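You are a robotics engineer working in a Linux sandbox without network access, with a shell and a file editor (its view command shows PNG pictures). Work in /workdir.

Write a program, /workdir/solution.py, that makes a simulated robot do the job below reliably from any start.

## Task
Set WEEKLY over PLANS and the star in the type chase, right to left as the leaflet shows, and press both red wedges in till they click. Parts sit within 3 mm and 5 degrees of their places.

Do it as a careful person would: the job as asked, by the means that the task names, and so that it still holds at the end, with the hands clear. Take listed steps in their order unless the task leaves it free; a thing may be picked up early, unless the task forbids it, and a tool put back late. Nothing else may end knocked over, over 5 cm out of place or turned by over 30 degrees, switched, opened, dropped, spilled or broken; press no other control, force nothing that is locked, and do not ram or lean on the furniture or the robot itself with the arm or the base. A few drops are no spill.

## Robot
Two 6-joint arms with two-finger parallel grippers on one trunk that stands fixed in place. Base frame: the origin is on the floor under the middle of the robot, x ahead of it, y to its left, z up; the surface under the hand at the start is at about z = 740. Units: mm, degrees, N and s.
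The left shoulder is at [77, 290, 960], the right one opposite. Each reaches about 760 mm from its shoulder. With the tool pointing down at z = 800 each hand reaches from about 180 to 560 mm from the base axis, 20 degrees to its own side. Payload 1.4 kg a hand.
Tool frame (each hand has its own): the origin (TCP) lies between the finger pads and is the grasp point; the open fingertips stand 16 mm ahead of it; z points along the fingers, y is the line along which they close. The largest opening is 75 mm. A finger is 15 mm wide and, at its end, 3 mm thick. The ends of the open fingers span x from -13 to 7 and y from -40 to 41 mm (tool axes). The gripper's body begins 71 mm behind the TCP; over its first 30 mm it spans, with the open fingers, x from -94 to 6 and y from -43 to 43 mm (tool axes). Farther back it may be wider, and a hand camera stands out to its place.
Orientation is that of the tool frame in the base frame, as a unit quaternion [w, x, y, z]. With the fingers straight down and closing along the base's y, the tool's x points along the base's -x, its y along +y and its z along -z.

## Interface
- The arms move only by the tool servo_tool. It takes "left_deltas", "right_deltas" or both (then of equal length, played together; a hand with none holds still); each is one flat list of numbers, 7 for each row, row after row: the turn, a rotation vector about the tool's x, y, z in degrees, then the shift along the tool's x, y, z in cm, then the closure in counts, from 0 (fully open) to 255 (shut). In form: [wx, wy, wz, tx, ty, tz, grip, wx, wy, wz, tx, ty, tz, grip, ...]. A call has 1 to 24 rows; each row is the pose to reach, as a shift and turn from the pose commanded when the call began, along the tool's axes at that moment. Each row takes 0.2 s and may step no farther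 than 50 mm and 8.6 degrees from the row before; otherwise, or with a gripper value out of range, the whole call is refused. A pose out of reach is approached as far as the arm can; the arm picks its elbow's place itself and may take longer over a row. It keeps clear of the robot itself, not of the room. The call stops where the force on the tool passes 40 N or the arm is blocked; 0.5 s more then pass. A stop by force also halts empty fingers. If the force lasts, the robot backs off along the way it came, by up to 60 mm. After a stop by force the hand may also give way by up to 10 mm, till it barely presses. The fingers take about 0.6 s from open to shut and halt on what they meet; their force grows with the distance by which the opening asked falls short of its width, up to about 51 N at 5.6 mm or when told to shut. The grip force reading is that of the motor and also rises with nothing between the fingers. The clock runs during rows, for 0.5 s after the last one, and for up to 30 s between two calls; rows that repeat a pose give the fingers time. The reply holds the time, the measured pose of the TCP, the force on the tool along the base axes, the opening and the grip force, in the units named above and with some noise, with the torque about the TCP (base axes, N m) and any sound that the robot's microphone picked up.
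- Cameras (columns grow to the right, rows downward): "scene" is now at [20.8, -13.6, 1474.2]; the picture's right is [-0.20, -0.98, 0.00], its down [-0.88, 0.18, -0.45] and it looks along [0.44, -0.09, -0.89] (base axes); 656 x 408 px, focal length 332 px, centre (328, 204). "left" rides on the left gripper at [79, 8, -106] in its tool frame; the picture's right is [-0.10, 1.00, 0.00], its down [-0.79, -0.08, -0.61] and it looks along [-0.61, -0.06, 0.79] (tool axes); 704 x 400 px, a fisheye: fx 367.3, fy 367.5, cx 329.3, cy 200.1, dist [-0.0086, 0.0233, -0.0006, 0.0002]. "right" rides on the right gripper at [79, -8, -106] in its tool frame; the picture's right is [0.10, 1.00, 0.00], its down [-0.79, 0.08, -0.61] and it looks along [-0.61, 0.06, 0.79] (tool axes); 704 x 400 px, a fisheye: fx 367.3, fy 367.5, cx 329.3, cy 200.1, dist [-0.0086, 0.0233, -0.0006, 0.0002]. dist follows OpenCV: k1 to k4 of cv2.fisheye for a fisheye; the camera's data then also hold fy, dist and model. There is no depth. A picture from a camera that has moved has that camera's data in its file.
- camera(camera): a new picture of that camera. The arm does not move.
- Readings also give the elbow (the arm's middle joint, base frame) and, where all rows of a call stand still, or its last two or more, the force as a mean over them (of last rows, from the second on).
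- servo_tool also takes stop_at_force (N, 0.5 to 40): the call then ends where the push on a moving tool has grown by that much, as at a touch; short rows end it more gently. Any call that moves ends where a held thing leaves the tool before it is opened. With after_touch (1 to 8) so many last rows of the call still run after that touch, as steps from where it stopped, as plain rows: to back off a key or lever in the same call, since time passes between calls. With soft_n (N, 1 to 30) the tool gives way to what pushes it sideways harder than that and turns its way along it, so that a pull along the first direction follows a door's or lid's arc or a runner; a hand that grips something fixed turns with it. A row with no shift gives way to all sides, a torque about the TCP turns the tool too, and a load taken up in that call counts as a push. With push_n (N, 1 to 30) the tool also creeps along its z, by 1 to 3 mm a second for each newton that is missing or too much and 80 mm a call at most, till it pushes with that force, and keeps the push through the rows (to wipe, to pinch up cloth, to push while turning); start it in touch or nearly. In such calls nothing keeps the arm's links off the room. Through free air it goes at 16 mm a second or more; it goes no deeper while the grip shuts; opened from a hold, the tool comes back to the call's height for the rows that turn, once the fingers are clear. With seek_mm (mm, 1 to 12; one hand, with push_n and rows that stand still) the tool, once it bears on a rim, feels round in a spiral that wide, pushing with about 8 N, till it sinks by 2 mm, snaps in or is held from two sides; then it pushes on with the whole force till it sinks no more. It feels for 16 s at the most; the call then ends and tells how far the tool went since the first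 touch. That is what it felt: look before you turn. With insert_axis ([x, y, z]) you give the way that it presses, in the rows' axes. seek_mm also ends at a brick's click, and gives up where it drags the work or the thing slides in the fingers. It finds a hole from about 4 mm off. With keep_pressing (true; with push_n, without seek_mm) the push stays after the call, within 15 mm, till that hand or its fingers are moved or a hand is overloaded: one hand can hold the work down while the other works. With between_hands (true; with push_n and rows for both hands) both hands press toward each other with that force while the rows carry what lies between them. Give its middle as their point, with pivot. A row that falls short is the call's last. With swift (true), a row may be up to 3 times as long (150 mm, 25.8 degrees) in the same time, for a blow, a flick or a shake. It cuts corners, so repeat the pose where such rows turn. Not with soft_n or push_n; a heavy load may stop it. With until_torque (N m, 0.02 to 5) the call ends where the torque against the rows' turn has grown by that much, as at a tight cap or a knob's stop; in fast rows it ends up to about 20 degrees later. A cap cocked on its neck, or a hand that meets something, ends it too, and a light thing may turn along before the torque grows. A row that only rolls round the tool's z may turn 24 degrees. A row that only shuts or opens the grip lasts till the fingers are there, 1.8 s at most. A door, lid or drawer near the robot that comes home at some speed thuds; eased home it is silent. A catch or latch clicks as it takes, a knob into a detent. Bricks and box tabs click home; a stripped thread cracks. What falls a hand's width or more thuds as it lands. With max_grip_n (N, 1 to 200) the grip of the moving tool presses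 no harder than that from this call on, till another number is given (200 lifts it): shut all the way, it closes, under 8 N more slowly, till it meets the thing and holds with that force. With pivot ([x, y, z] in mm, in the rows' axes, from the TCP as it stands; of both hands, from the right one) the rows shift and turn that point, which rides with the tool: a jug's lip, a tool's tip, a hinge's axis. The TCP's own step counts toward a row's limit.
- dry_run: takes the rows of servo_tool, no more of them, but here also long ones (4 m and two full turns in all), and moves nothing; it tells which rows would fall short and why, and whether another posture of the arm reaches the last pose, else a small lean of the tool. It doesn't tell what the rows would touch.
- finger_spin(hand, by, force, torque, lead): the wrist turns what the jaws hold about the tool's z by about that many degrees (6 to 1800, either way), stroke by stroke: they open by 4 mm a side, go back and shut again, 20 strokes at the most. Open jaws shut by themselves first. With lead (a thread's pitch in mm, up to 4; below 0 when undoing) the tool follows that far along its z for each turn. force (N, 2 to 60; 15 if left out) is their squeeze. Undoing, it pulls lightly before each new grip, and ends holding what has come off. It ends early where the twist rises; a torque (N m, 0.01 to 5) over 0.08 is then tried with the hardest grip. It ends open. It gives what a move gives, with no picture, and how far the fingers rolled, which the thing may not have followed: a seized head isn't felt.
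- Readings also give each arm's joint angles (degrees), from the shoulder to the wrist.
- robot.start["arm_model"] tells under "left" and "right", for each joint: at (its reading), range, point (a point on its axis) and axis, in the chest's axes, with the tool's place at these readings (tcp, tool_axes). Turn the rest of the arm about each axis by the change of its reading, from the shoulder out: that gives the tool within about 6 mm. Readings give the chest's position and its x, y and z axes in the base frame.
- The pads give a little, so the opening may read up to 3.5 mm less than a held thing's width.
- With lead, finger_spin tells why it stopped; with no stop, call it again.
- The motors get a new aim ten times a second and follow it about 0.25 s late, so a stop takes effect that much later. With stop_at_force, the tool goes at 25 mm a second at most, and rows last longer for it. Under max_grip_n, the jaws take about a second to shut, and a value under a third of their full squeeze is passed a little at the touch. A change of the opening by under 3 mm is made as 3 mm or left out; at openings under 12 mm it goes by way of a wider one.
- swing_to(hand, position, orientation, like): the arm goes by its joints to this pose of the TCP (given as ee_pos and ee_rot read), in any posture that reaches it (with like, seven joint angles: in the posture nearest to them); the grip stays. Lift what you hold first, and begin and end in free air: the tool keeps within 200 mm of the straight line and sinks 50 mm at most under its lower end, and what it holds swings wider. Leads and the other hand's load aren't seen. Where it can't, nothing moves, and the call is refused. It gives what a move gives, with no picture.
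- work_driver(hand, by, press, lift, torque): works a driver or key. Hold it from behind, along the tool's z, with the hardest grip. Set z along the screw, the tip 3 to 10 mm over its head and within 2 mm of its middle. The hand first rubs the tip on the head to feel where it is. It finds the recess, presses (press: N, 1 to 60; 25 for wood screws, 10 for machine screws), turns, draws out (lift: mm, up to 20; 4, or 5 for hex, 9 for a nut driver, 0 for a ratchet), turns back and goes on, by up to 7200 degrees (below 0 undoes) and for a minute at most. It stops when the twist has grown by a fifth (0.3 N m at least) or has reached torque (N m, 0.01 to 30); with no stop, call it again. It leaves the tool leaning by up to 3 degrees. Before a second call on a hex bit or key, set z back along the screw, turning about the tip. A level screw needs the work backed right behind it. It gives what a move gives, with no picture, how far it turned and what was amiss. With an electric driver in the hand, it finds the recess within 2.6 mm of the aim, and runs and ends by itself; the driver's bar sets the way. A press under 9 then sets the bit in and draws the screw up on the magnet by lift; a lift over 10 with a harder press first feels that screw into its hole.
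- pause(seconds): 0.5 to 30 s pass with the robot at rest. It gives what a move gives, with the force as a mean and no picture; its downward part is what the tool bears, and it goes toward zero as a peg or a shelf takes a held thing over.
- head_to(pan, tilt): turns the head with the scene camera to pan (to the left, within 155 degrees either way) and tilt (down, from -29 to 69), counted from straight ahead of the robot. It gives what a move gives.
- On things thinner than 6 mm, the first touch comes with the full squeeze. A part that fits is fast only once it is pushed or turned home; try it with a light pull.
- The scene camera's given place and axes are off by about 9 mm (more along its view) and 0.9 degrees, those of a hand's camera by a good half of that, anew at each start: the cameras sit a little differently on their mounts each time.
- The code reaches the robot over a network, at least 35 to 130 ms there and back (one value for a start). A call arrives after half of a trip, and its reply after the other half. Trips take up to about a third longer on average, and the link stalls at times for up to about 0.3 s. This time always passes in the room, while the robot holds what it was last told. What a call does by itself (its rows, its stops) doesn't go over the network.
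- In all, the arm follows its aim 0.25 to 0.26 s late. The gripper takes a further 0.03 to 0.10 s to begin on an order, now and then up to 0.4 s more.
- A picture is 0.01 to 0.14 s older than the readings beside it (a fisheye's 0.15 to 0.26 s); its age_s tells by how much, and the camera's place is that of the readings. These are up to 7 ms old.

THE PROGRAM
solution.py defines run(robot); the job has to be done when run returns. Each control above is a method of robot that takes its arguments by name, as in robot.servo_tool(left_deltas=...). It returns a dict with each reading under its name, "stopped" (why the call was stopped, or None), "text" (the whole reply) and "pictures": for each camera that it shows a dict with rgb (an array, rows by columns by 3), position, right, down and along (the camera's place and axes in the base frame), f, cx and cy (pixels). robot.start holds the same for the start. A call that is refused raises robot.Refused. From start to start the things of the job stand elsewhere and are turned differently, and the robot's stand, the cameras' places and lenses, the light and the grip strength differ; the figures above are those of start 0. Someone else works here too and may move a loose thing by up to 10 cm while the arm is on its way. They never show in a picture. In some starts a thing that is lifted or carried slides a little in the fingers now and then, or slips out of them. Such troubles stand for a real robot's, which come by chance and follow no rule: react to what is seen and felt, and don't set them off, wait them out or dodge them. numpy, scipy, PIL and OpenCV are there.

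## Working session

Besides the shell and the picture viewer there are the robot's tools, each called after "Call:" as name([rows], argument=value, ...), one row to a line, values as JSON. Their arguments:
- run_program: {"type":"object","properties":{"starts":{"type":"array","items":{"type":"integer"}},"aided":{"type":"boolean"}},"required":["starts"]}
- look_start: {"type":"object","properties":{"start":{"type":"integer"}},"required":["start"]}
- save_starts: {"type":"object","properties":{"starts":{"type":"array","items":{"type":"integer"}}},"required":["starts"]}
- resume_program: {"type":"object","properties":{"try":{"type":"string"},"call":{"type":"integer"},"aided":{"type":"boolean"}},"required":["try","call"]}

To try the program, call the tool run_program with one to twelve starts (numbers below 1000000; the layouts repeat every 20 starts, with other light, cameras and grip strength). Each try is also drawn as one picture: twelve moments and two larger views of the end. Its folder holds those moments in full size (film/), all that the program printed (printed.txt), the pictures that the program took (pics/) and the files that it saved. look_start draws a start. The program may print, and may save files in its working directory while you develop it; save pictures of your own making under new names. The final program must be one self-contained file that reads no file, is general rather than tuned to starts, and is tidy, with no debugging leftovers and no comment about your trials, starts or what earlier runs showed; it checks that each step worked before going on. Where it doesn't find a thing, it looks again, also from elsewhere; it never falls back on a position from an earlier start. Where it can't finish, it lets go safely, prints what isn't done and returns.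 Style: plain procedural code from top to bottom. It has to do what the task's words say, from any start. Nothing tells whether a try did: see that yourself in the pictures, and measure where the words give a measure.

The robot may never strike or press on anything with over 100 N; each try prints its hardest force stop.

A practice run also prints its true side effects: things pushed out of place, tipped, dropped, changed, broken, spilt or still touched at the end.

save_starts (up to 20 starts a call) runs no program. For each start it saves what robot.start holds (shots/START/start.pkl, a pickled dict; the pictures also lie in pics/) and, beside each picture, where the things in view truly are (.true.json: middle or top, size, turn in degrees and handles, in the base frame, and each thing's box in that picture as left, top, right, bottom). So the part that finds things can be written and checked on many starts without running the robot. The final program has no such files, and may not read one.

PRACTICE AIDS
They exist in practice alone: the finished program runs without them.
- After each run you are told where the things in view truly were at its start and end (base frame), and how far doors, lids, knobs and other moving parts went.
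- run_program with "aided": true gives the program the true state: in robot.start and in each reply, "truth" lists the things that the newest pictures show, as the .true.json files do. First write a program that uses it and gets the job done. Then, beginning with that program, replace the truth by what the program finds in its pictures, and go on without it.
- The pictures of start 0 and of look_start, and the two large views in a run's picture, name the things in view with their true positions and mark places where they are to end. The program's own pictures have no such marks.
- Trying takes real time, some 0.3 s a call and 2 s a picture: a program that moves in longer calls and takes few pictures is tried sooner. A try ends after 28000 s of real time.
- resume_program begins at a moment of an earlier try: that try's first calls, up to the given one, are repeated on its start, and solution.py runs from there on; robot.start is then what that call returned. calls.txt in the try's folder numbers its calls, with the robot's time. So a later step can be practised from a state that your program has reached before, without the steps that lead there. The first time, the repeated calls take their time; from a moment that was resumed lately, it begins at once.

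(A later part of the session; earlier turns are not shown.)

```bash
cd /workdir; cat src/p1.py src/p2.py
```

```text
"""Sets WEEKLY over PLANS and the star in the type chase and locks both lines with the red wedges.

Lengths are in mm and angles in degrees; a pose is a 4 x 4 matrix. The arms' readings are some degrees off, so
each arm is first calibrated against the chase, and every grip and every setting is aimed from a fresh picture.
"""
import itertools
import re
from types import SimpleNamespace

import cv2
import numpy as np
from numpy.linalg import inv, norm
from scipy.ndimage import median_filter, minimum_filter1d
from scipy.optimize import least_squares
from scipy.spatial.transform import Rotation

S = SimpleNamespace()  # the robot and all that is known about the room; filled in by start_up


# ---------------------------------------------------------------- poses

def shift(x, y, z):
    m = np.eye(4)
    m[:3, 3] = x, y, z
    return m


def turn(axis, degrees):
    c, s = np.cos(np.radians(degrees)), np.sin(np.radians(degrees))
    i, j = (axis + 1) % 3, (axis + 2) % 3
    m = np.eye(4)
    m[i, i], m[i, j], m[j, i], m[j, j] = c, -s, s, c
    return m


def pose(v):
    """The pose given by a rotation vector and a shift."""
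    m = shift(*v[3:6])
    m[:3, :3] = cv2.Rodrigues(np.radians(v[:3]).astype(float))[0]
    return m


def twist(m):
    """The rotation vector and the shift of a pose."""
    return np.r_[Rotation.from_matrix(m[:3, :3]).as_rotvec(degrees=True), m[:3, 3]]


def place(m, points):
    return np.asarray(points, float) @ m[:3, :3].T + m[:3, 3]


def raised(m, height):
    return shift(0, 0, height) @ m


def apart(a, b):
    """The level distance between two poses."""
    return norm(a[:2, 3] - b[:2, 3])


def unit(v):
    return v / (norm(v, axis=-1, keepdims=True) + 1e-9)


# ---------------------------------------------------------------- the arms' geometry

SIDE = {'left': 1, 'right': -1}
DOWN = np.diag([-1., 1, -1, 1])
JOINT_LOW = np.array([-100, -50, -62, -170, -60, -113])
JOINT_HIGH = np.array([100, 100, 78, -10, 60, 113])
PLAY = np.array([-.38, -.08, 0, -.1, -.15, -.1])  # a link trails its motor by this share of the motor's own lag
# Balls that cover the hand (tool x, y, z, radius) and the box that covers the robot's own front.
HAND_BALLS = np.array([[-15, 0, -8, 65], [92, 0, -128, 28], [-50, 0, -88, 92], [-43, 0, -164, 84],
                       [-5, 41, -56, 44], [-5, -41, -56, 44]])
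BODY_LOW, BODY_HIGH = np.array([-200, -429, 815]), np.array([142, 429, 856])
HAND_CORNERS = np.array([(0, 0, 16)] + [corner for y in (-1, 1) for corner in (
    (-94, 43 * y, -52), (6, 50 * y, -65), (-94, 43 * y, -200), (104, 22 * y, -88))])
WRIST, WRIST_RADIUS = (-44, 0, -240), 100


def shoulder(hand):
    return shift(60, 300 * SIDE[hand], 960)


def forward(hand, q):
    """The tool's pose as it is read at the joint angles q."""
    return (shoulder(hand) @ turn(2, q[0]) @ shift(20, 0, 0) @ turn(1, q[1]) @ shift(0, 0, 264) @ turn(1, q[2])
            @ shift(245, 0, 60) @ turn(1, q[3]) @ shift(0, 0, -74) @ turn(0, q[4]) @ turn(2, q[5])
            @ shift(-44, 0, -166.3) @ DOWN)


def inverse(hand, m):
    """The joint angles at which the tool is read at pose m; beyond reach the arm is stretched toward it."""
    wrist = inv(shoulder(hand)) @ m @ DOWN @ shift(44, 0, 166.3)
    swing = np.degrees(np.arctan2(wrist[1, 3], wrist[0, 3]))
    w = turn(2, -swing) @ wrist
    pitch = np.arctan2(w[0, 2], w[2, 2])
    out, up = w[0, 3] - 20 + 74 * np.sin(pitch), w[2, 3] + 74 * np.cos(pitch)
    forearm = np.hypot(245, 60)
    bend = np.arccos(np.clip((out ** 2 + up ** 2 - 264 ** 2 - forearm ** 2) / (2 * 264 * forearm), -1, 1))
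    lift = np.arctan2(out, up) - np.arctan2(forearm * np.sin(bend), 264 + forearm * np.cos(bend))
    elbow = bend - np.arctan2(245, 60)
    return np.r_[swing, np.degrees([lift, elbow, pitch - lift - elbow, np.arcsin(np.clip(-w[1, 2], -1, 1)),
                                    np.arctan2(w[1, 0], w[1, 1])])]


def base_error(hand, error):
    return shoulder(hand) @ pose(error[6:12]) @ inv(shoulder(hand))


def true_tool(hand, q, error):
    """Where the tool truly is, given the joints' offsets and the error of the arm's base."""
    return base_error(hand, error) @ forward(hand, q + error[:6])


def joints_for(hand, m):
    """The readings at which the tool is truly at pose m."""
    arm = S.arms[hand]
    return inverse(hand, arm.base_inverse @ m) - arm.error[:6]


def cramp(hand, q):
    """How near a posture is to the joints' ends or the robot's body: 0 is far from them, infinite is too near."""
    spare = np.minimum(q - JOINT_LOW, JOINT_HIGH - q)
    if spare.min() < 0:
        return np.inf
    balls = place(forward(hand, q), HAND_BALLS[:, :3])
    room = (norm(balls - np.clip(balls, BODY_LOW, BODY_HIGH), axis=1) - HAND_BALLS[:, 3]).min()
    if room < 9:
        return np.inf
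    return (np.maximum(0, 1 - spare / [10, 10, 25, 8, 10, 8]) ** 2).sum() * 3 + max(0, 1 - room / 28) * 4


def strain(hand, m):
    """How awkward a pose of the tool is for the arm, or how near the table or the leaflet; infinite is impossible."""
    cost = cramp(hand, joints_for(hand, m))
    if cost == np.inf:
        return cost
    corners = place(m, HAND_CORNERS)
    height = corners[1:, 2].min() - TABLE
    x, y, z = np.vstack([corners, place(m, WRIST) + [WRIST_RADIUS, 0, 0]]).T
    too_far = (x - np.interp(y, MAP_Y, S.back) - LEAFLET_LEAN * (z - TABLE)).max()
    return np.inf if height < 12 else cost + max(0, 38 - height) / 12 + max(0, too_far + 12) ** 2 / 50


# ---------------------------------------------------------------- moving the arms

FRICTION = np.array([.34, 1.4, .8, .72, .72, .72])  # how far a joint trails its command
SAG = np.array([0, -.15, -.2, 0, 0, 0])
STIFFNESS = np.array([1400, 1400, 1400, 175, 175, 175])  # N mm for each degree that a joint is off its command


def read_pose(reply, hand):
    w, x, y, z = reply[hand + '_ee_rot']
    m = shift(*reply[hand + '_ee_pos'])
    m[:3, :3] = Rotation.from_quat([x, y, z, w]).as_matrix()
    return m


def listen(reply):
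    """Keeps count of the wedges that are locked: one snaps as it takes and pops as it comes free."""
    for sound in re.findall(r'\b(snap|pop)\b', reply['text']):
        S.locked = max(0, S.locked + (1 if sound == 'snap' else -1))


def take_readings(reply):
    for hand, arm in S.arms.items():
        arm.q = inverse(hand, read_pose(reply, hand))
        arm.width = reply[hand + '_width']
    S.reply = reply
    listen(reply)


def link_angles(hand):
    arm = S.arms[hand]
    return arm.q + PLAY * np.clip(arm.aim - arm.q, -1, 1)


def tool(hand):
    return true_tool(hand, link_angles(hand), S.arms[hand].error)


def send(hand, aims, **options):
    """Commands the joint angles one after the other, in as many rows and calls as they need."""
    arm = S.arms[hand]
    steps = []
    for a, b in zip([arm.aim] + aims, aims):
        step = twist(inv(forward(hand, a)) @ forward(hand, b))
        count = 1 + int(max(norm(step[:3]) / 8.2, norm(step[3:]) / 47))
        steps += [a + (b - a) * (i + 1) / count for i in range(count)]
    for first in range(0, len(steps), 20):
        origin, rows = inv(forward(hand, arm.aim)), []
        for aim in steps[first:first + 20]:
            v = twist(origin @ forward(hand, aim))
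            rows += [*v[:3].tolist(), *(v[3:] / 10).tolist(), arm.grip]
        reply = S.robot.servo_tool(**{hand + '_deltas': rows}, **options)
        take_readings(reply)
        arm.aim, arm.still = aim, len(steps) > 2 and np.allclose(steps[-3], aim)
        if reply['stopped'] or any('out of reach' in key for key in reply):
            arm.aim, arm.stopped_at = arm.q, tool(hand)
            if not reply['stopped']:
                find_command(hand)
            arm.lost = True
            return False
    return True


def drive(hand, path, hold=2, start=None, leans=None):
    """Takes the joints along a path; each command leads its joint by what friction holds it back."""
    arm = S.arms[hand]
    last = link_angles(hand) if start is None else start
    lead, aims = np.clip(arm.aim - SAG - arm.q, -FRICTION, FRICTION) * .5, []
    for q, lean in zip(path, leans or itertools.repeat(0)):
        moving = abs(q - last) > .04
        lead = np.where(moving, FRICTION * np.sign(q - last), lead)
        last = np.where(moving, q, last)
        aims.append(np.clip(q - PLAY * np.clip(lead + lean, -1, 1) + lead + lean + SAG, JOINT_LOW - 4, JOINT_HIGH + 4))
    return send(hand, aims + aims[-1:] * hold)


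def glide(hand, goals, step=10., hold=2, start=None):
    """Moves the tool in straight lines through the goals, by about step mm a row."""
    last, path = tool(hand) if start is None else start, []
    for goal in goals:
        v = twist(inv(last) @ goal)
        count = 1 + int(max(norm(v[:3]) / 4, norm(v[3:]) / step))
        path += [joints_for(hand, last @ pose(v * (i + 1) / count)) for i in range(count)]
        last = goal
    return drive(hand, path, hold, None if start is None else joints_for(hand, start))


def lean_for(hand, q, point, force):
    """How far the commands have to lie beyond the joint angles for a point (tool axes) to push with a force."""
    points = np.array([place(true_tool(hand, q + e, S.arms[hand].error), point) for e in np.eye(7, 6) * .1])
    return (points[:6] - points[6]) / np.radians(.1) @ force / STIFFNESS


def bear(hand, stages, point, rows=3):
    """Takes the tool from the first stage (pose, force) through the others, pushing at a point (tool axes)."""
    path, leans = [], []
    for (a, first), (b, second) in zip(stages, stages[1:]):
        for t in np.arange(1, rows + 1) / rows:
            path.append(joints_for(hand, a @ pose(twist(inv(a) @ b) * t)))
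            leans.append(lean_for(hand, path[-1], point, first + (second - first) * t))
    return drive(hand, path, 2, joints_for(hand, stages[0][0]), leans)


def travel(hand, goal):
    """Takes the tool to a pose above the work by its joints, keeping it at its height and off the robot."""
    arm = S.arms[hand]
    here = tool(hand)
    a, b = link_angles(hand), joints_for(hand, goal)
    count = 3 + int(max(abs(b - a).max() / 6, norm(goal[:3, 3] - here[:3, 3]) / 35))
    path = []
    for t in (1 - np.cos(np.linspace(0, np.pi, count + 1)[1:])) / 2:
        m = true_tool(hand, a + (b - a) * t, arm.error)
        m[2, 3] = here[2, 3] + (goal[2, 3] - here[2, 3]) * t
        for dx, dz in sorted(itertools.product(range(0, 90, 10), range(0, 50, 10)), key=sum):
            if t > .999 or strain(hand, shift(dx, 0, dz) @ m) < np.inf:
                m = shift(dx, 0, dz) @ m
                break
        path.append(joints_for(hand, m))
    drive(hand, path, hold=3)
    if arm.lost or abs(arm.aim - arm.q).max() > 3.2:
        find_command(hand)
        drive(hand, [link_angles(hand) + (b - link_angles(hand)) * t for t in (.3, .7, 1)], hold=3)


def find_command(hand):
    """After a stop the commanded pose is unknown; this sets it to where the tool is."""
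    arm = S.arms[hand]
    here = read_pose(S.reply, hand)
    try:
        take_readings(S.robot.swing_to(hand=hand, position=S.reply[hand + '_ee_pos'],
                                       orientation=S.reply[hand + '_ee_rot'], like=S.reply[hand + '_joint angles']))
        arm.aim, arm.lost = inverse(hand, here), False
    except S.robot.Refused:
        pass


def settle(hand, goal, within, tries=5):
    """Corrects the tool's pose till it is within the given errors: turn, then x, y and z of the tool."""
    arm, within, urge = S.arms[hand], np.r_[2., 2., within], np.zeros(6)
    for _ in range(tries):
        q, back = link_angles(hand), inv(tool(hand))
        miss = twist(back @ goal) / within
        if (abs(miss) < 1).all():
            return
        rates = np.stack([twist(back @ true_tool(hand, q + .1 * e, arm.error)) / .1 / within for e in np.eye(6)], 1)
        options = []
        for chosen in list(itertools.product((0, 1), repeat=6))[1:]:  # each joint that moves brings its own scatter
            change = np.linalg.lstsq(rates * chosen, miss, rcond=None)[0]
            options.append((norm(rates @ change - miss) ** 2 + (.2 * norm(rates * chosen)) ** 2, change))
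        change = min(options, key=lambda option: option[0])[1]
        urge = np.where(urge * change > 1e-6, urge, 0)
        drive(hand, [q + change], leans=[urge])
        urge = np.where((link_angles(hand) - q) * change < .3 * change ** 2, np.clip(urge + change / 2, -.6, .6), 0)


def grip_count(width):
    return int(round(255 * (1 - width / 75)))


def open_to(hand, width, rows=2):
    arm = S.arms[hand]
    arm.grip = grip_count(width)
    send(hand, [arm.aim] * rows)


# ---------------------------------------------------------------- the things

TABLE, TRAY = 740, 746
CELL = 4  # of the map of the table, whose rows run along x
MAP_X, MAP_Y = np.arange(140, 741, CELL), np.arange(-600, 601, CELL)
LEAFLET_LEAN = .3
CHASE_HALF, CHASE_HEIGHT = (89.1, 52), 20  # its frame: the middle of its top, x against the arrow
CHANNEL_END, CHANNEL_MIDDLE, CHANNEL_HALF, CHANNEL_DEPTH = 75.05, 26.05, 12.35, 10
LINES = {1: 'WEEKLY', -1: 'PLANS*'}
WEDGE = 'wedge'
BLANK = 'blank'  # a block whose face is not uppermost
ASKEW = 'askew'  # a part that rests in no known way
PLACES = ([(name, line, index) for line, letters in LINES.items() for index, name in enumerate(letters)]
          + [(WEDGE, line, len(letters)) for line, letters in LINES.items()])
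WIDTH = {'W': 28.9, 'E': 19.6, 'K': 22., 'L': 17.8, 'Y': 21.5, 'P': 19.7, 'A': 23., 'N': 24.4, 'S': 18., '*': 26.6,
         'M': 27., 'R': 22., 'T': 21., WEDGE: 18., BLANK: 21., ASKEW: 33.}
RELIEF = 2  # how far a letter's face stands above its wood
# The letters' faces as they are seen from above, that is mirrored; a bar parts an outline from its hole.
FACES = {
    'W': '-8.4,-10 -3.1,-10 0,4.5 3.1,-10 8.4,-10 13.2,10 8.8,10 5.6,-5 2.5,10 -2.5,10 -5.6,-5 -8.8,10 -13.2,10',
    'E': '-8.1,-10 8.1,-10 8.1,10 -7.7,10 -7.7,6.4 3.8,6.4 3.8,2 -7,2 -7,-1.7 3.8,-1.7 3.8,-6.4 -8.1,-6.4',
    'K': '5.2,-10 9.6,-10 9.6,10 5.2,10 5.2,.9 -3.4,10 -9,10 -.4,1.5 -9.6,-10 -4.3,-10 3.2,-.8 5.2,-3',
    'L': '-7.5,-10 7.5,-10 7.5,10 3,10 3,-6.5 -7.5,-6.5',
    'Y': '-2.3,-10 2.3,-10 2.3,-1.8 9.4,10 4.6,10 0,2 -4.6,10 -9.4,10 -2.3,-1.8',
    'P': '4.1,-10 8.4,-10 8.4,10 -1.4,10 -5.1,9.3 -7.9,7.3 -8.5,3.7 -7.8,.1 -5.1,-2.4 -1.6,-3.2 4.1,-3.2 | '
         '4.1,6.5 4.1,.5 -1.3,.5 -3.4,1.5 -3.9,3.6 -3.2,5.6 -1.2,6.5',
    'A': '-10.1,-10 -5.6,-10 -3.9,-4.9 3.9,-4.9 5.6,-10 10.1,-10 2.7,10 -2.7,10 | -2.8,-1.6 0,6.9 2.8,-1.6',
    'N': '-10.5,-10 -4.3,-10 5.8,4.7 5.8,-10 10.5,-10 10.5,10 4.3,10 -5.8,-4.7 -5.8,10 -10.5,10',
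    'S': '-3.7,4.3 -2.4,6.4 -.2,6.9 1.9,6.3 2.5,5 2.2,2.7 .3,2.4 -5.8,.4 -7.5,-1.8 -7.6,-5.2 -6.9,-8 -3.8,-10 '
         '-.2,-10.3 3.5,-9.8 6.6,-7.9 7.7,-4.7 4.2,-3.9 2.5,-6.4 -.2,-6.9 -2.8,-6.5 -3.7,-4.8 -3.3,-2.5 -1.1,-2.1 '
         '4.9,-.1 6.8,2.3 6.8,5.3 5.9,8.1 3.2,9.9 -.2,10.2 -3.9,9.9 -6.5,8.1 -7.3,5',
    '*': '0,10.4 -2.9,2.9 -11,2.5 -4.7,-2.5 -6.8,-10.4 0,-5.9 6.8,-10.4 4.7,-2.5 11,2.5 2.9,2.9',
< truncated lines 342-348 >
... 7.6])  # of the wedge's foot: by how much it narrows along x and y, and its height
CORNERS = np.array(list(itertools.product((-1, 1), repeat=3)))
# The right hand's fingers as its camera sees them (tool axes, y from each finger's inner face).
FINGER_CHAINS = [
    (-1, [(2.7, -25.1, -67.3), (4.6, -23.8, -49.3), (5.5, -7.4, -11.8), (5.1, -2.6, 16.8), (3.6, .15, 17.5),
          (-10, .64, 12), (-41.6, -1.06, -24.5)]),
    (-1, [(5.8, 9.1, -63.7), (5.5, 31.6, -63.5)]),
    (-1, [(1.6, 35.9, -63), (2.6, 35.5, -71.4)]),
    (1, [(-43.9, 1.8, -27.2), (-8, -.14, 14), (4.3, .43, 16.5), (5.4, 3.1, 16), (5.6, 7.8, -11.7),
         (5.7, 25.3, -54), (5.4, 25.5, -67.1)])]


def half_size(name):
    """A part's frame is at its middle, with x along its line and z out of its face."""
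    return np.array([WIDTH[name] / 2, 16.5 if name == ASKEW else 12, 10.5 if name == WEDGE else 11.5])


def solid(name):
    """The corners of a part's wood, or of the wedge."""
    half = half_size(name)
    points = CORNERS * half
    if name != WEDGE:
        return np.minimum(points, half - [0, 0, RELIEF])
    foot = points[points[:, 2] < 0]
    return np.vstack([points[points[:, 2] > 0], foot + TAPER * [0, 0, 1], foot - np.sign(foot) * TAPER * [1, 1, 0]])


def slot(name, line, index):
    """The place of a part in the chase's frame."""
    before = sum(WIDTH[letter] + .2 for letter in LINES[line][:index])
    x = CHANNEL_END - before - WIDTH[name] / 2 if name != WEDGE else -before / 2
    return shift(x, line * CHANNEL_MIDDLE, half_size(name)[2] - CHANNEL_DEPTH)


# ---------------------------------------------------------------- pictures

def camera_pose(picture):
    m = shift(*picture['position'])
    m[:3, :3] = Rotation.from_matrix(np.c_[picture['right'], picture['down'], picture['along']]).as_matrix()
    return m


def photograph(camera):
    reply = S.robot.camera(camera=camera)
    listen(reply)
    return reply['pictures'][camera]


def make_view(picture, camera):
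    rgb = picture['rgb'].astype(np.float32)
    return SimpleNamespace(lens=picture, rgb=rgb, camera=camera, hidden=np.zeros(rgb.shape[:2], np.uint8),
                           light=cv2.GaussianBlur(((rgb + 4) / 120) ** 2.2, (0, 0), .7))


def look(hand):
    """A picture from a hand's camera, with the camera's true pose and the fingers marked as hiding things."""
    arm = S.arms[hand]
    if not arm.still:
        take_readings(S.robot.pause(seconds=.6))
        arm.still = True
    picture = photograph(hand)
    arm.q = inverse(hand, camera_pose(picture) @ inv(arm.given_mount))
    view = make_view(picture, tool(hand) @ arm.mount)
    view.hand, view.q, view.tool, view.width = hand, link_angles(hand), tool(hand), arm.width
    hide_fingers(view, 2 if arm.calibrated else 16)
    return view


def project(view, points):
    """The pixels of points given in the base frame."""
    lens = view.lens
    x, y, z = np.moveaxis(place(inv(view.camera), points), -1, 0)
    if 'dist' in lens:
        r = np.hypot(x, y) + 1e-9
        angle = np.arctan2(r, z)
        scale = angle * np.polyval([*lens['dist'][::-1], 1], angle ** 2) / r
    else:
        scale = 1 / np.maximum(z, 1)
    return np.stack([lens['f'] * x * scale + lens['cx'], lens.get('fy', lens['f']) * y * scale + lens['cy']], -1)


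def finger_chains(hand, width):
    chains = [np.array(chain) + [0, side * width / 2, 0] for side, chain in FINGER_CHAINS]
    return chains if hand == 'right' else [chain[::-1] * [1, -1, 1] for chain in chains]


def hide_fingers(view, margin):
    chains = finger_chains(view.hand, view.width)
    for chain in (chains[0], chains[3]):
        outline = project(view, place(view.tool, chain))
        outline = np.vstack([outline, [outline[-1, 0], 500], [outline[0, 0], 500]]).astype(np.int32)
        cv2.fillPoly(view.hidden, [outline], 1)
        cv2.polylines(view.hidden, [outline], True, 1, 2 * margin)
    view.hidden[315:] = 1
    view.room = cv2.distanceTransform(np.pad(1 - view.hidden[1:-1, 1:-1], 1), cv2.DIST_L2, 3)  # to the nearest of those


def hidden_by(view, parts):
    """The view's hidden pixels together with those of the given parts (name, pose)."""
    hidden = view.hidden.copy()
    for name, m in parts:
        pixels = project(view, place(m, CORNERS * (half_size(name) + 1.5)))
        cv2.fillConvexPoly(hidden, cv2.convexHull(pixels.astype(np.int32)), 1)
    return hidden


def without(view, parts):
    """The view with the given parts (name, pose) hidden."""
    return SimpleNamespace(**{**vars(view), 'hidden': hidden_by(view, parts)})


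def flatten(view, frame, half_x, half_y, scale):
    """The picture of the frame's xy plane as seen square on, with x to the right and y downward."""
    xs, ys = (np.arange(-round(half * scale), round(half * scale) + 1) / scale for half in (half_x, half_y))
    x, y = np.meshgrid(xs, ys)
    pixels = project(view, place(frame, np.stack([x, y, 0 * x], -1))).astype(np.float32)
    rgb = cv2.remap(view.rgb, pixels, None, cv2.INTER_LINEAR, borderMode=cv2.BORDER_REPLICATE)
    return rgb, cv2.remap(view.hidden, pixels, None, cv2.INTER_NEAREST, borderValue=1) == 0


# ---------------------------------------------------------------- fitting models to edges

BRIGHT, WARM, RED, ANY = np.full(3, 1 / 3), np.array([.6, .4, 0]), np.array([.8, -.5, -.3]), np.zeros(3)


def edges(a, b, colour, step):
    """Points on the edges from a to b, as rows of point, direction and the colour that is stronger to their left."""
    length = norm(b - a, axis=1)
    span = np.maximum(length - 1.5, 0)
    count = np.maximum(1, np.round(span / step)).astype(int)
    edge = np.repeat(np.arange(len(a)), count)
    share = (np.arange(len(edge)) - (np.cumsum(count) - count)[edge] + .5) / count[edge] - .5
    along = unit(b - a)[edge]
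    return np.c_[(a + b)[edge] / 2 + along * (share * span[edge])[:, None], along, np.tile(colour, (len(edge), 1))]


def loop_edges(loop, z, eye):
    """The ends of a level outline's edges, and how far the eye lies to the right of each."""
    a = np.c_[np.asarray(loop, float), np.full(len(loop), float(z))]
    b = np.roll(a, -1, 0)
    return a, b, np.cross(eye - a, unit(b - a))[:, 2]


def rectangle(x, y, half_x, half_y):
    return np.array([(-1, -1), (1, -1), (1, 1), (-1, 1)]) * [half_x, half_y] + [x, y]


ARROW = np.array([(24.1, 0), (36.3, -6.05), (36.3, -2), (66.3, -2), (66.3, 2), (36.3, 2), (36.3, 6.05)])
MARKS = [rectangle(-81.95, line * CHANNEL_MIDDLE, 5.15, 9.05) for line in LINES]


def chase_model(view, eye):
    a, b, facing = loop_edges(rectangle(0, 0, *CHASE_HALF), 0, eye)
    far, near, foot = facing < -3, facing > .14 * eye[2], np.array([0, 0, CHASE_HEIGHT])
    rows = [edges(a[far], b[far], ANY, 3), edges(a[near], b[near], BRIGHT, 3),
            edges(a[near] - foot, b[near] - foot, -WARM, 6), edges(*loop_edges(ARROW, 0, eye)[:2], WARM, 1.5)]
    for line, mark in zip(LINES, MARKS):
        rows.append(edges(*loop_edges(mark, 0, eye)[:2], RED, 1.5))
        for z, bevel, colour, step in (0, .3, BRIGHT, 3), (-CHANNEL_DEPTH, 0, -BRIGHT, 6):
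            outline = rectangle(0, line * CHANNEL_MIDDLE, CHANNEL_END + bevel, CHANNEL_HALF + bevel)
            a, b, facing = loop_edges(outline[::-1], z, eye)
            rows.append(edges(a[facing > .14 * eye[2]], b[facing > .14 * eye[2]], colour, step))
    return np.vstack(rows)


def silhouette(points, eye, colour, step=1.5):
    ahead = unit(points.mean(0) - eye)
    right = unit(np.cross(ahead, np.eye(3)[abs(ahead).argmin()]))
    rays = (points - eye) / ((points - eye) @ ahead)[:, None]
    flat = np.c_[rays @ right, rays @ np.cross(right, ahead)].astype(np.float32)
    a = points[cv2.convexHull(flat * 100, returnPoints=False).ravel()]
    return edges(a, np.roll(a, -1, 0), colour, step)


def part_model(name, up=(0, 0, 1)):
    """The edges of a part whose side with the normal up is uppermost."""
    points, top = solid(name), half_size(name)[2]
    axis = np.abs(up).argmax()
    up = np.eye(3)[axis] * np.sign(up[axis])
    roof = points[points @ up > (points @ up).max() - 4.5]
    across = np.roll(up, 1)
    roof = roof[np.arctan2((roof - roof.mean(0)) @ np.cross(up, across), (roof - roof.mean(0)) @ across).argsort()]

    def model(view, eye):
        rows = [silhouette(points, eye, ANY, 2.)]
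        if name not in OUTLINES or up[2] < 1:
            a, b = roof, np.roll(roof, -1, 0)
            near = np.cross(eye - a, unit(b - a)) @ up > .2 * norm(eye)
            rows.append(edges(a[near], b[near], BRIGHT, 1.5))
        for loop in OUTLINES.get(name, []) if eye[2] - top > .25 * norm(eye) else []:
            a, b, facing = loop_edges(loop, top, eye)
            wall = np.outer(facing > 0, [0, 0, RELIEF])
            rows.append(edges(a - wall, b - wall, -WARM, 1.2))
        return np.vstack(rows)
    return model


def find_edges(view, m, rows, reach, hidden):
    """Looks across each model point for its edge: pixel, normal, offset of the edge, weight, and whether in view."""
    points, colour = place(m, rows[:, :3]), rows[:, 6:]
    pixels = project(view, points)
    along = unit(project(view, place(m, rows[:, :3] + .2 * rows[:, 3:6])) - pixels)
    normal = np.c_[-along[:, 1], along[:, 0]]
    offsets = np.arange(-reach - 1.5, reach + 1.6, .5)
    grid = pixels[:, None] + offsets[:, None] * normal[:, None]
    profile = sum(cv2.remap(view.light, (grid + k * along[:, None]).astype(np.float32), None, cv2.INTER_LINEAR,
                            borderMode=cv2.BORDER_REPLICATE) for k in (-1, 0, 1)) / 3
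    fall, offsets = profile[:, :-2] - profile[:, 2:], offsets[1:-1]
    grey = fall.mean(2)
    step = np.where(colour.any(1)[:, None], (fall * colour[:, None]).sum(2),
                    np.hypot(grey, 1.5 * norm(fall - grey[..., None], axis=2)))
    strength = step * 2.5 / (cv2.blur(profile.mean(2), (9, 1))[:, 1:-1] + .01) ** .77
    peak = (step[:, 1:-1] >= step[:, :-2]) & (step[:, 1:-1] > step[:, 2:])
    merit = np.where(peak, strength[:, 1:-1], 0) * np.exp(-(offsets[1:-1] / reach) ** 2)
    i, k = np.arange(len(rows)), merit.argmax(1) + 1
    before, at, after = step[i, k - 1], step[i, k], step[i, k + 1]
    found = offsets[k] + np.clip(.25 * (before - after) / np.minimum(before - 2 * at + after, -1e-6), -.5, .5)
    size = np.array(hidden.shape[::-1])
    column, row = np.clip(np.round(pixels), 0, size - 1).astype(int).T
    seen = ((pixels > 4) & (pixels < size - 5)).all(1) & (hidden[row, column] == 0)
    weight = np.clip(strength[i, k] * np.where(colour.any(1), 3.3, 2.2) - .5, 0, 1) * seen
    return pixels, normal, found, weight * (merit.max(1) > 0), seen


def fit(views, guess, model, sigma, reaches=(5, 3, 2, 2), covers=()):
    """Moves a model from its guessed pose onto the edges in the views; sigma is how far off the guess may be.

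    The result holds the pose, the share of the visible model that lies on edges, how many points do, and the
    support: the share that is near edges among the points that tell of x, or of y if that is less.
    """
    v, prior = np.zeros(6), np.diag(1 / np.square(np.array(sigma, float)))
    hidden = [hidden_by(view, covers) for view in views]
    for reach in reaches:
        m, parts = guess @ pose(v), []
        for view, mask in zip(views, hidden):
            rows = model(view, (inv(m) @ view.camera)[:3, 3])
            pixels, normal, found, weight, seen = find_edges(view, m, rows, reach, mask)
            rates = [((project(view, place(guess @ pose(v + .05 * e), rows[:, :3])) - pixels) * normal).sum(1) / .05
                     for e in np.eye(6)]
            parts.append((np.stack(rates, 1), found, weight, seen))
        rates, found, weight, seen = (np.concatenate(column) for column in zip(*parts))
        change = np.zeros(6)
        for k in range(8):
            trust = weight / (1 + ((found - rates @ change) / max(.6, reach * .6 * .7 ** k)) ** 2) ** 2
            weighted = rates.T * trust * 2
            change = np.linalg.solve(weighted @ rates + prior, weighted @ found - prior @ v)
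        v = v + change
    telling = rates[:, 3:5] ** 2 / (rates[:, 3:5] ** 2 + 1e-9).sum(1, keepdims=True)
    support = (weight * (abs(found - rates @ change) < 1.2)) @ telling / (seen @ telling + 4)
    return SimpleNamespace(pose=guess @ pose(v), share=trust.sum() / max(seen.sum(), 1), points=trust.sum(),
                           support=support.min())


# ---------------------------------------------------------------- finding the chase

def drawn(polygons, frame, half, scale):
    """A square picture of level polygons, given in the frame, in the layout that flatten has."""
    size = 2 * round(half * scale) + 1
    image = np.zeros((size * 4, size * 4), np.uint8)
    loops = [place(frame, np.c_[p, np.zeros(len(p))])[:, :2] * scale * 4 + size * 2 - .5 for p in polygons]
    cv2.fillPoly(image, [np.round(p * 16).astype(np.int32) for p in loops], 255, shift=4)
    return cv2.resize(image, (size, size), interpolation=cv2.INTER_AREA).astype(np.float32) / 255


def colour_ratios(rgb):
    """How warm (red over blue) and how red (red over green) the pixels are, as logarithms."""
    level = np.log(rgb + 6)
    return level[..., 0] - level[..., 2], level[..., 0] - level[..., 1]


def chase_guesses(view, centre, radius, count=3):
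    """The likeliest poses of the chase around a point: a grey frame on the warmer table, with two red marks."""
    scale, half = .25, 116
    frame = shift(centre[0], centre[1], TABLE + CHASE_HEIGHT)
    rgb, seen = flatten(view, frame, radius + half, radius + half, 2 * scale)
    warm, red = colour_ratios(cv2.GaussianBlur(rgb, (0, 0), 1)[::2, ::2])
    seen, grey = seen[::2, ::2], warm + .3 * np.log(rgb[::2, ::2].mean(2) + 6)
    if seen.sum() < 500:
        return []
    low, high = np.percentile(grey[seen], [8, 75])
    grey = (np.clip((high + low - 2 * grey) / (high - low + .01), -1, 1) * seen).astype(np.float32)
    red = (np.clip((red - np.median(red[seen]) - .2) / .4, 0, 1) * seen).astype(np.float32)
    outline, found = rectangle(0, 0, *CHASE_HALF), []
    channels = [rectangle(0, line * CHANNEL_MIDDLE, CHANNEL_END, CHANNEL_HALF) for line in LINES]
    for yaw in range(0, 360, 5):
        m = turn(2, yaw)
        body, marks = drawn([outline] + channels + MARKS, m, half, scale), drawn(MARKS, m, half, scale)
        ring = drawn([rectangle(0, 0, 103, 66), rectangle(0, 0, 91, 54)], m, half, scale)
        score = (cv2.matchTemplate(grey, body / body.sum() - ring / ring.sum(), cv2.TM_CCORR)
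                 + cv2.matchTemplate(red, marks / marks.sum(), cv2.TM_CCORR))
        _, best, _, at = cv2.minMaxLoc(score)
        x, y = (np.array(at) - (score.shape[0] - 1) / 2) / scale
        found.append((best, frame @ shift(x, y, 0) @ m))
    guesses = []
    for _, m in sorted(found, key=lambda f: -f[0]):
        if len(guesses) < count and all(apart(m, g) > 25 or m[:2, 0] @ g[:2, 0] < .95 for g in guesses):
            guesses.append(m)
    return guesses
```

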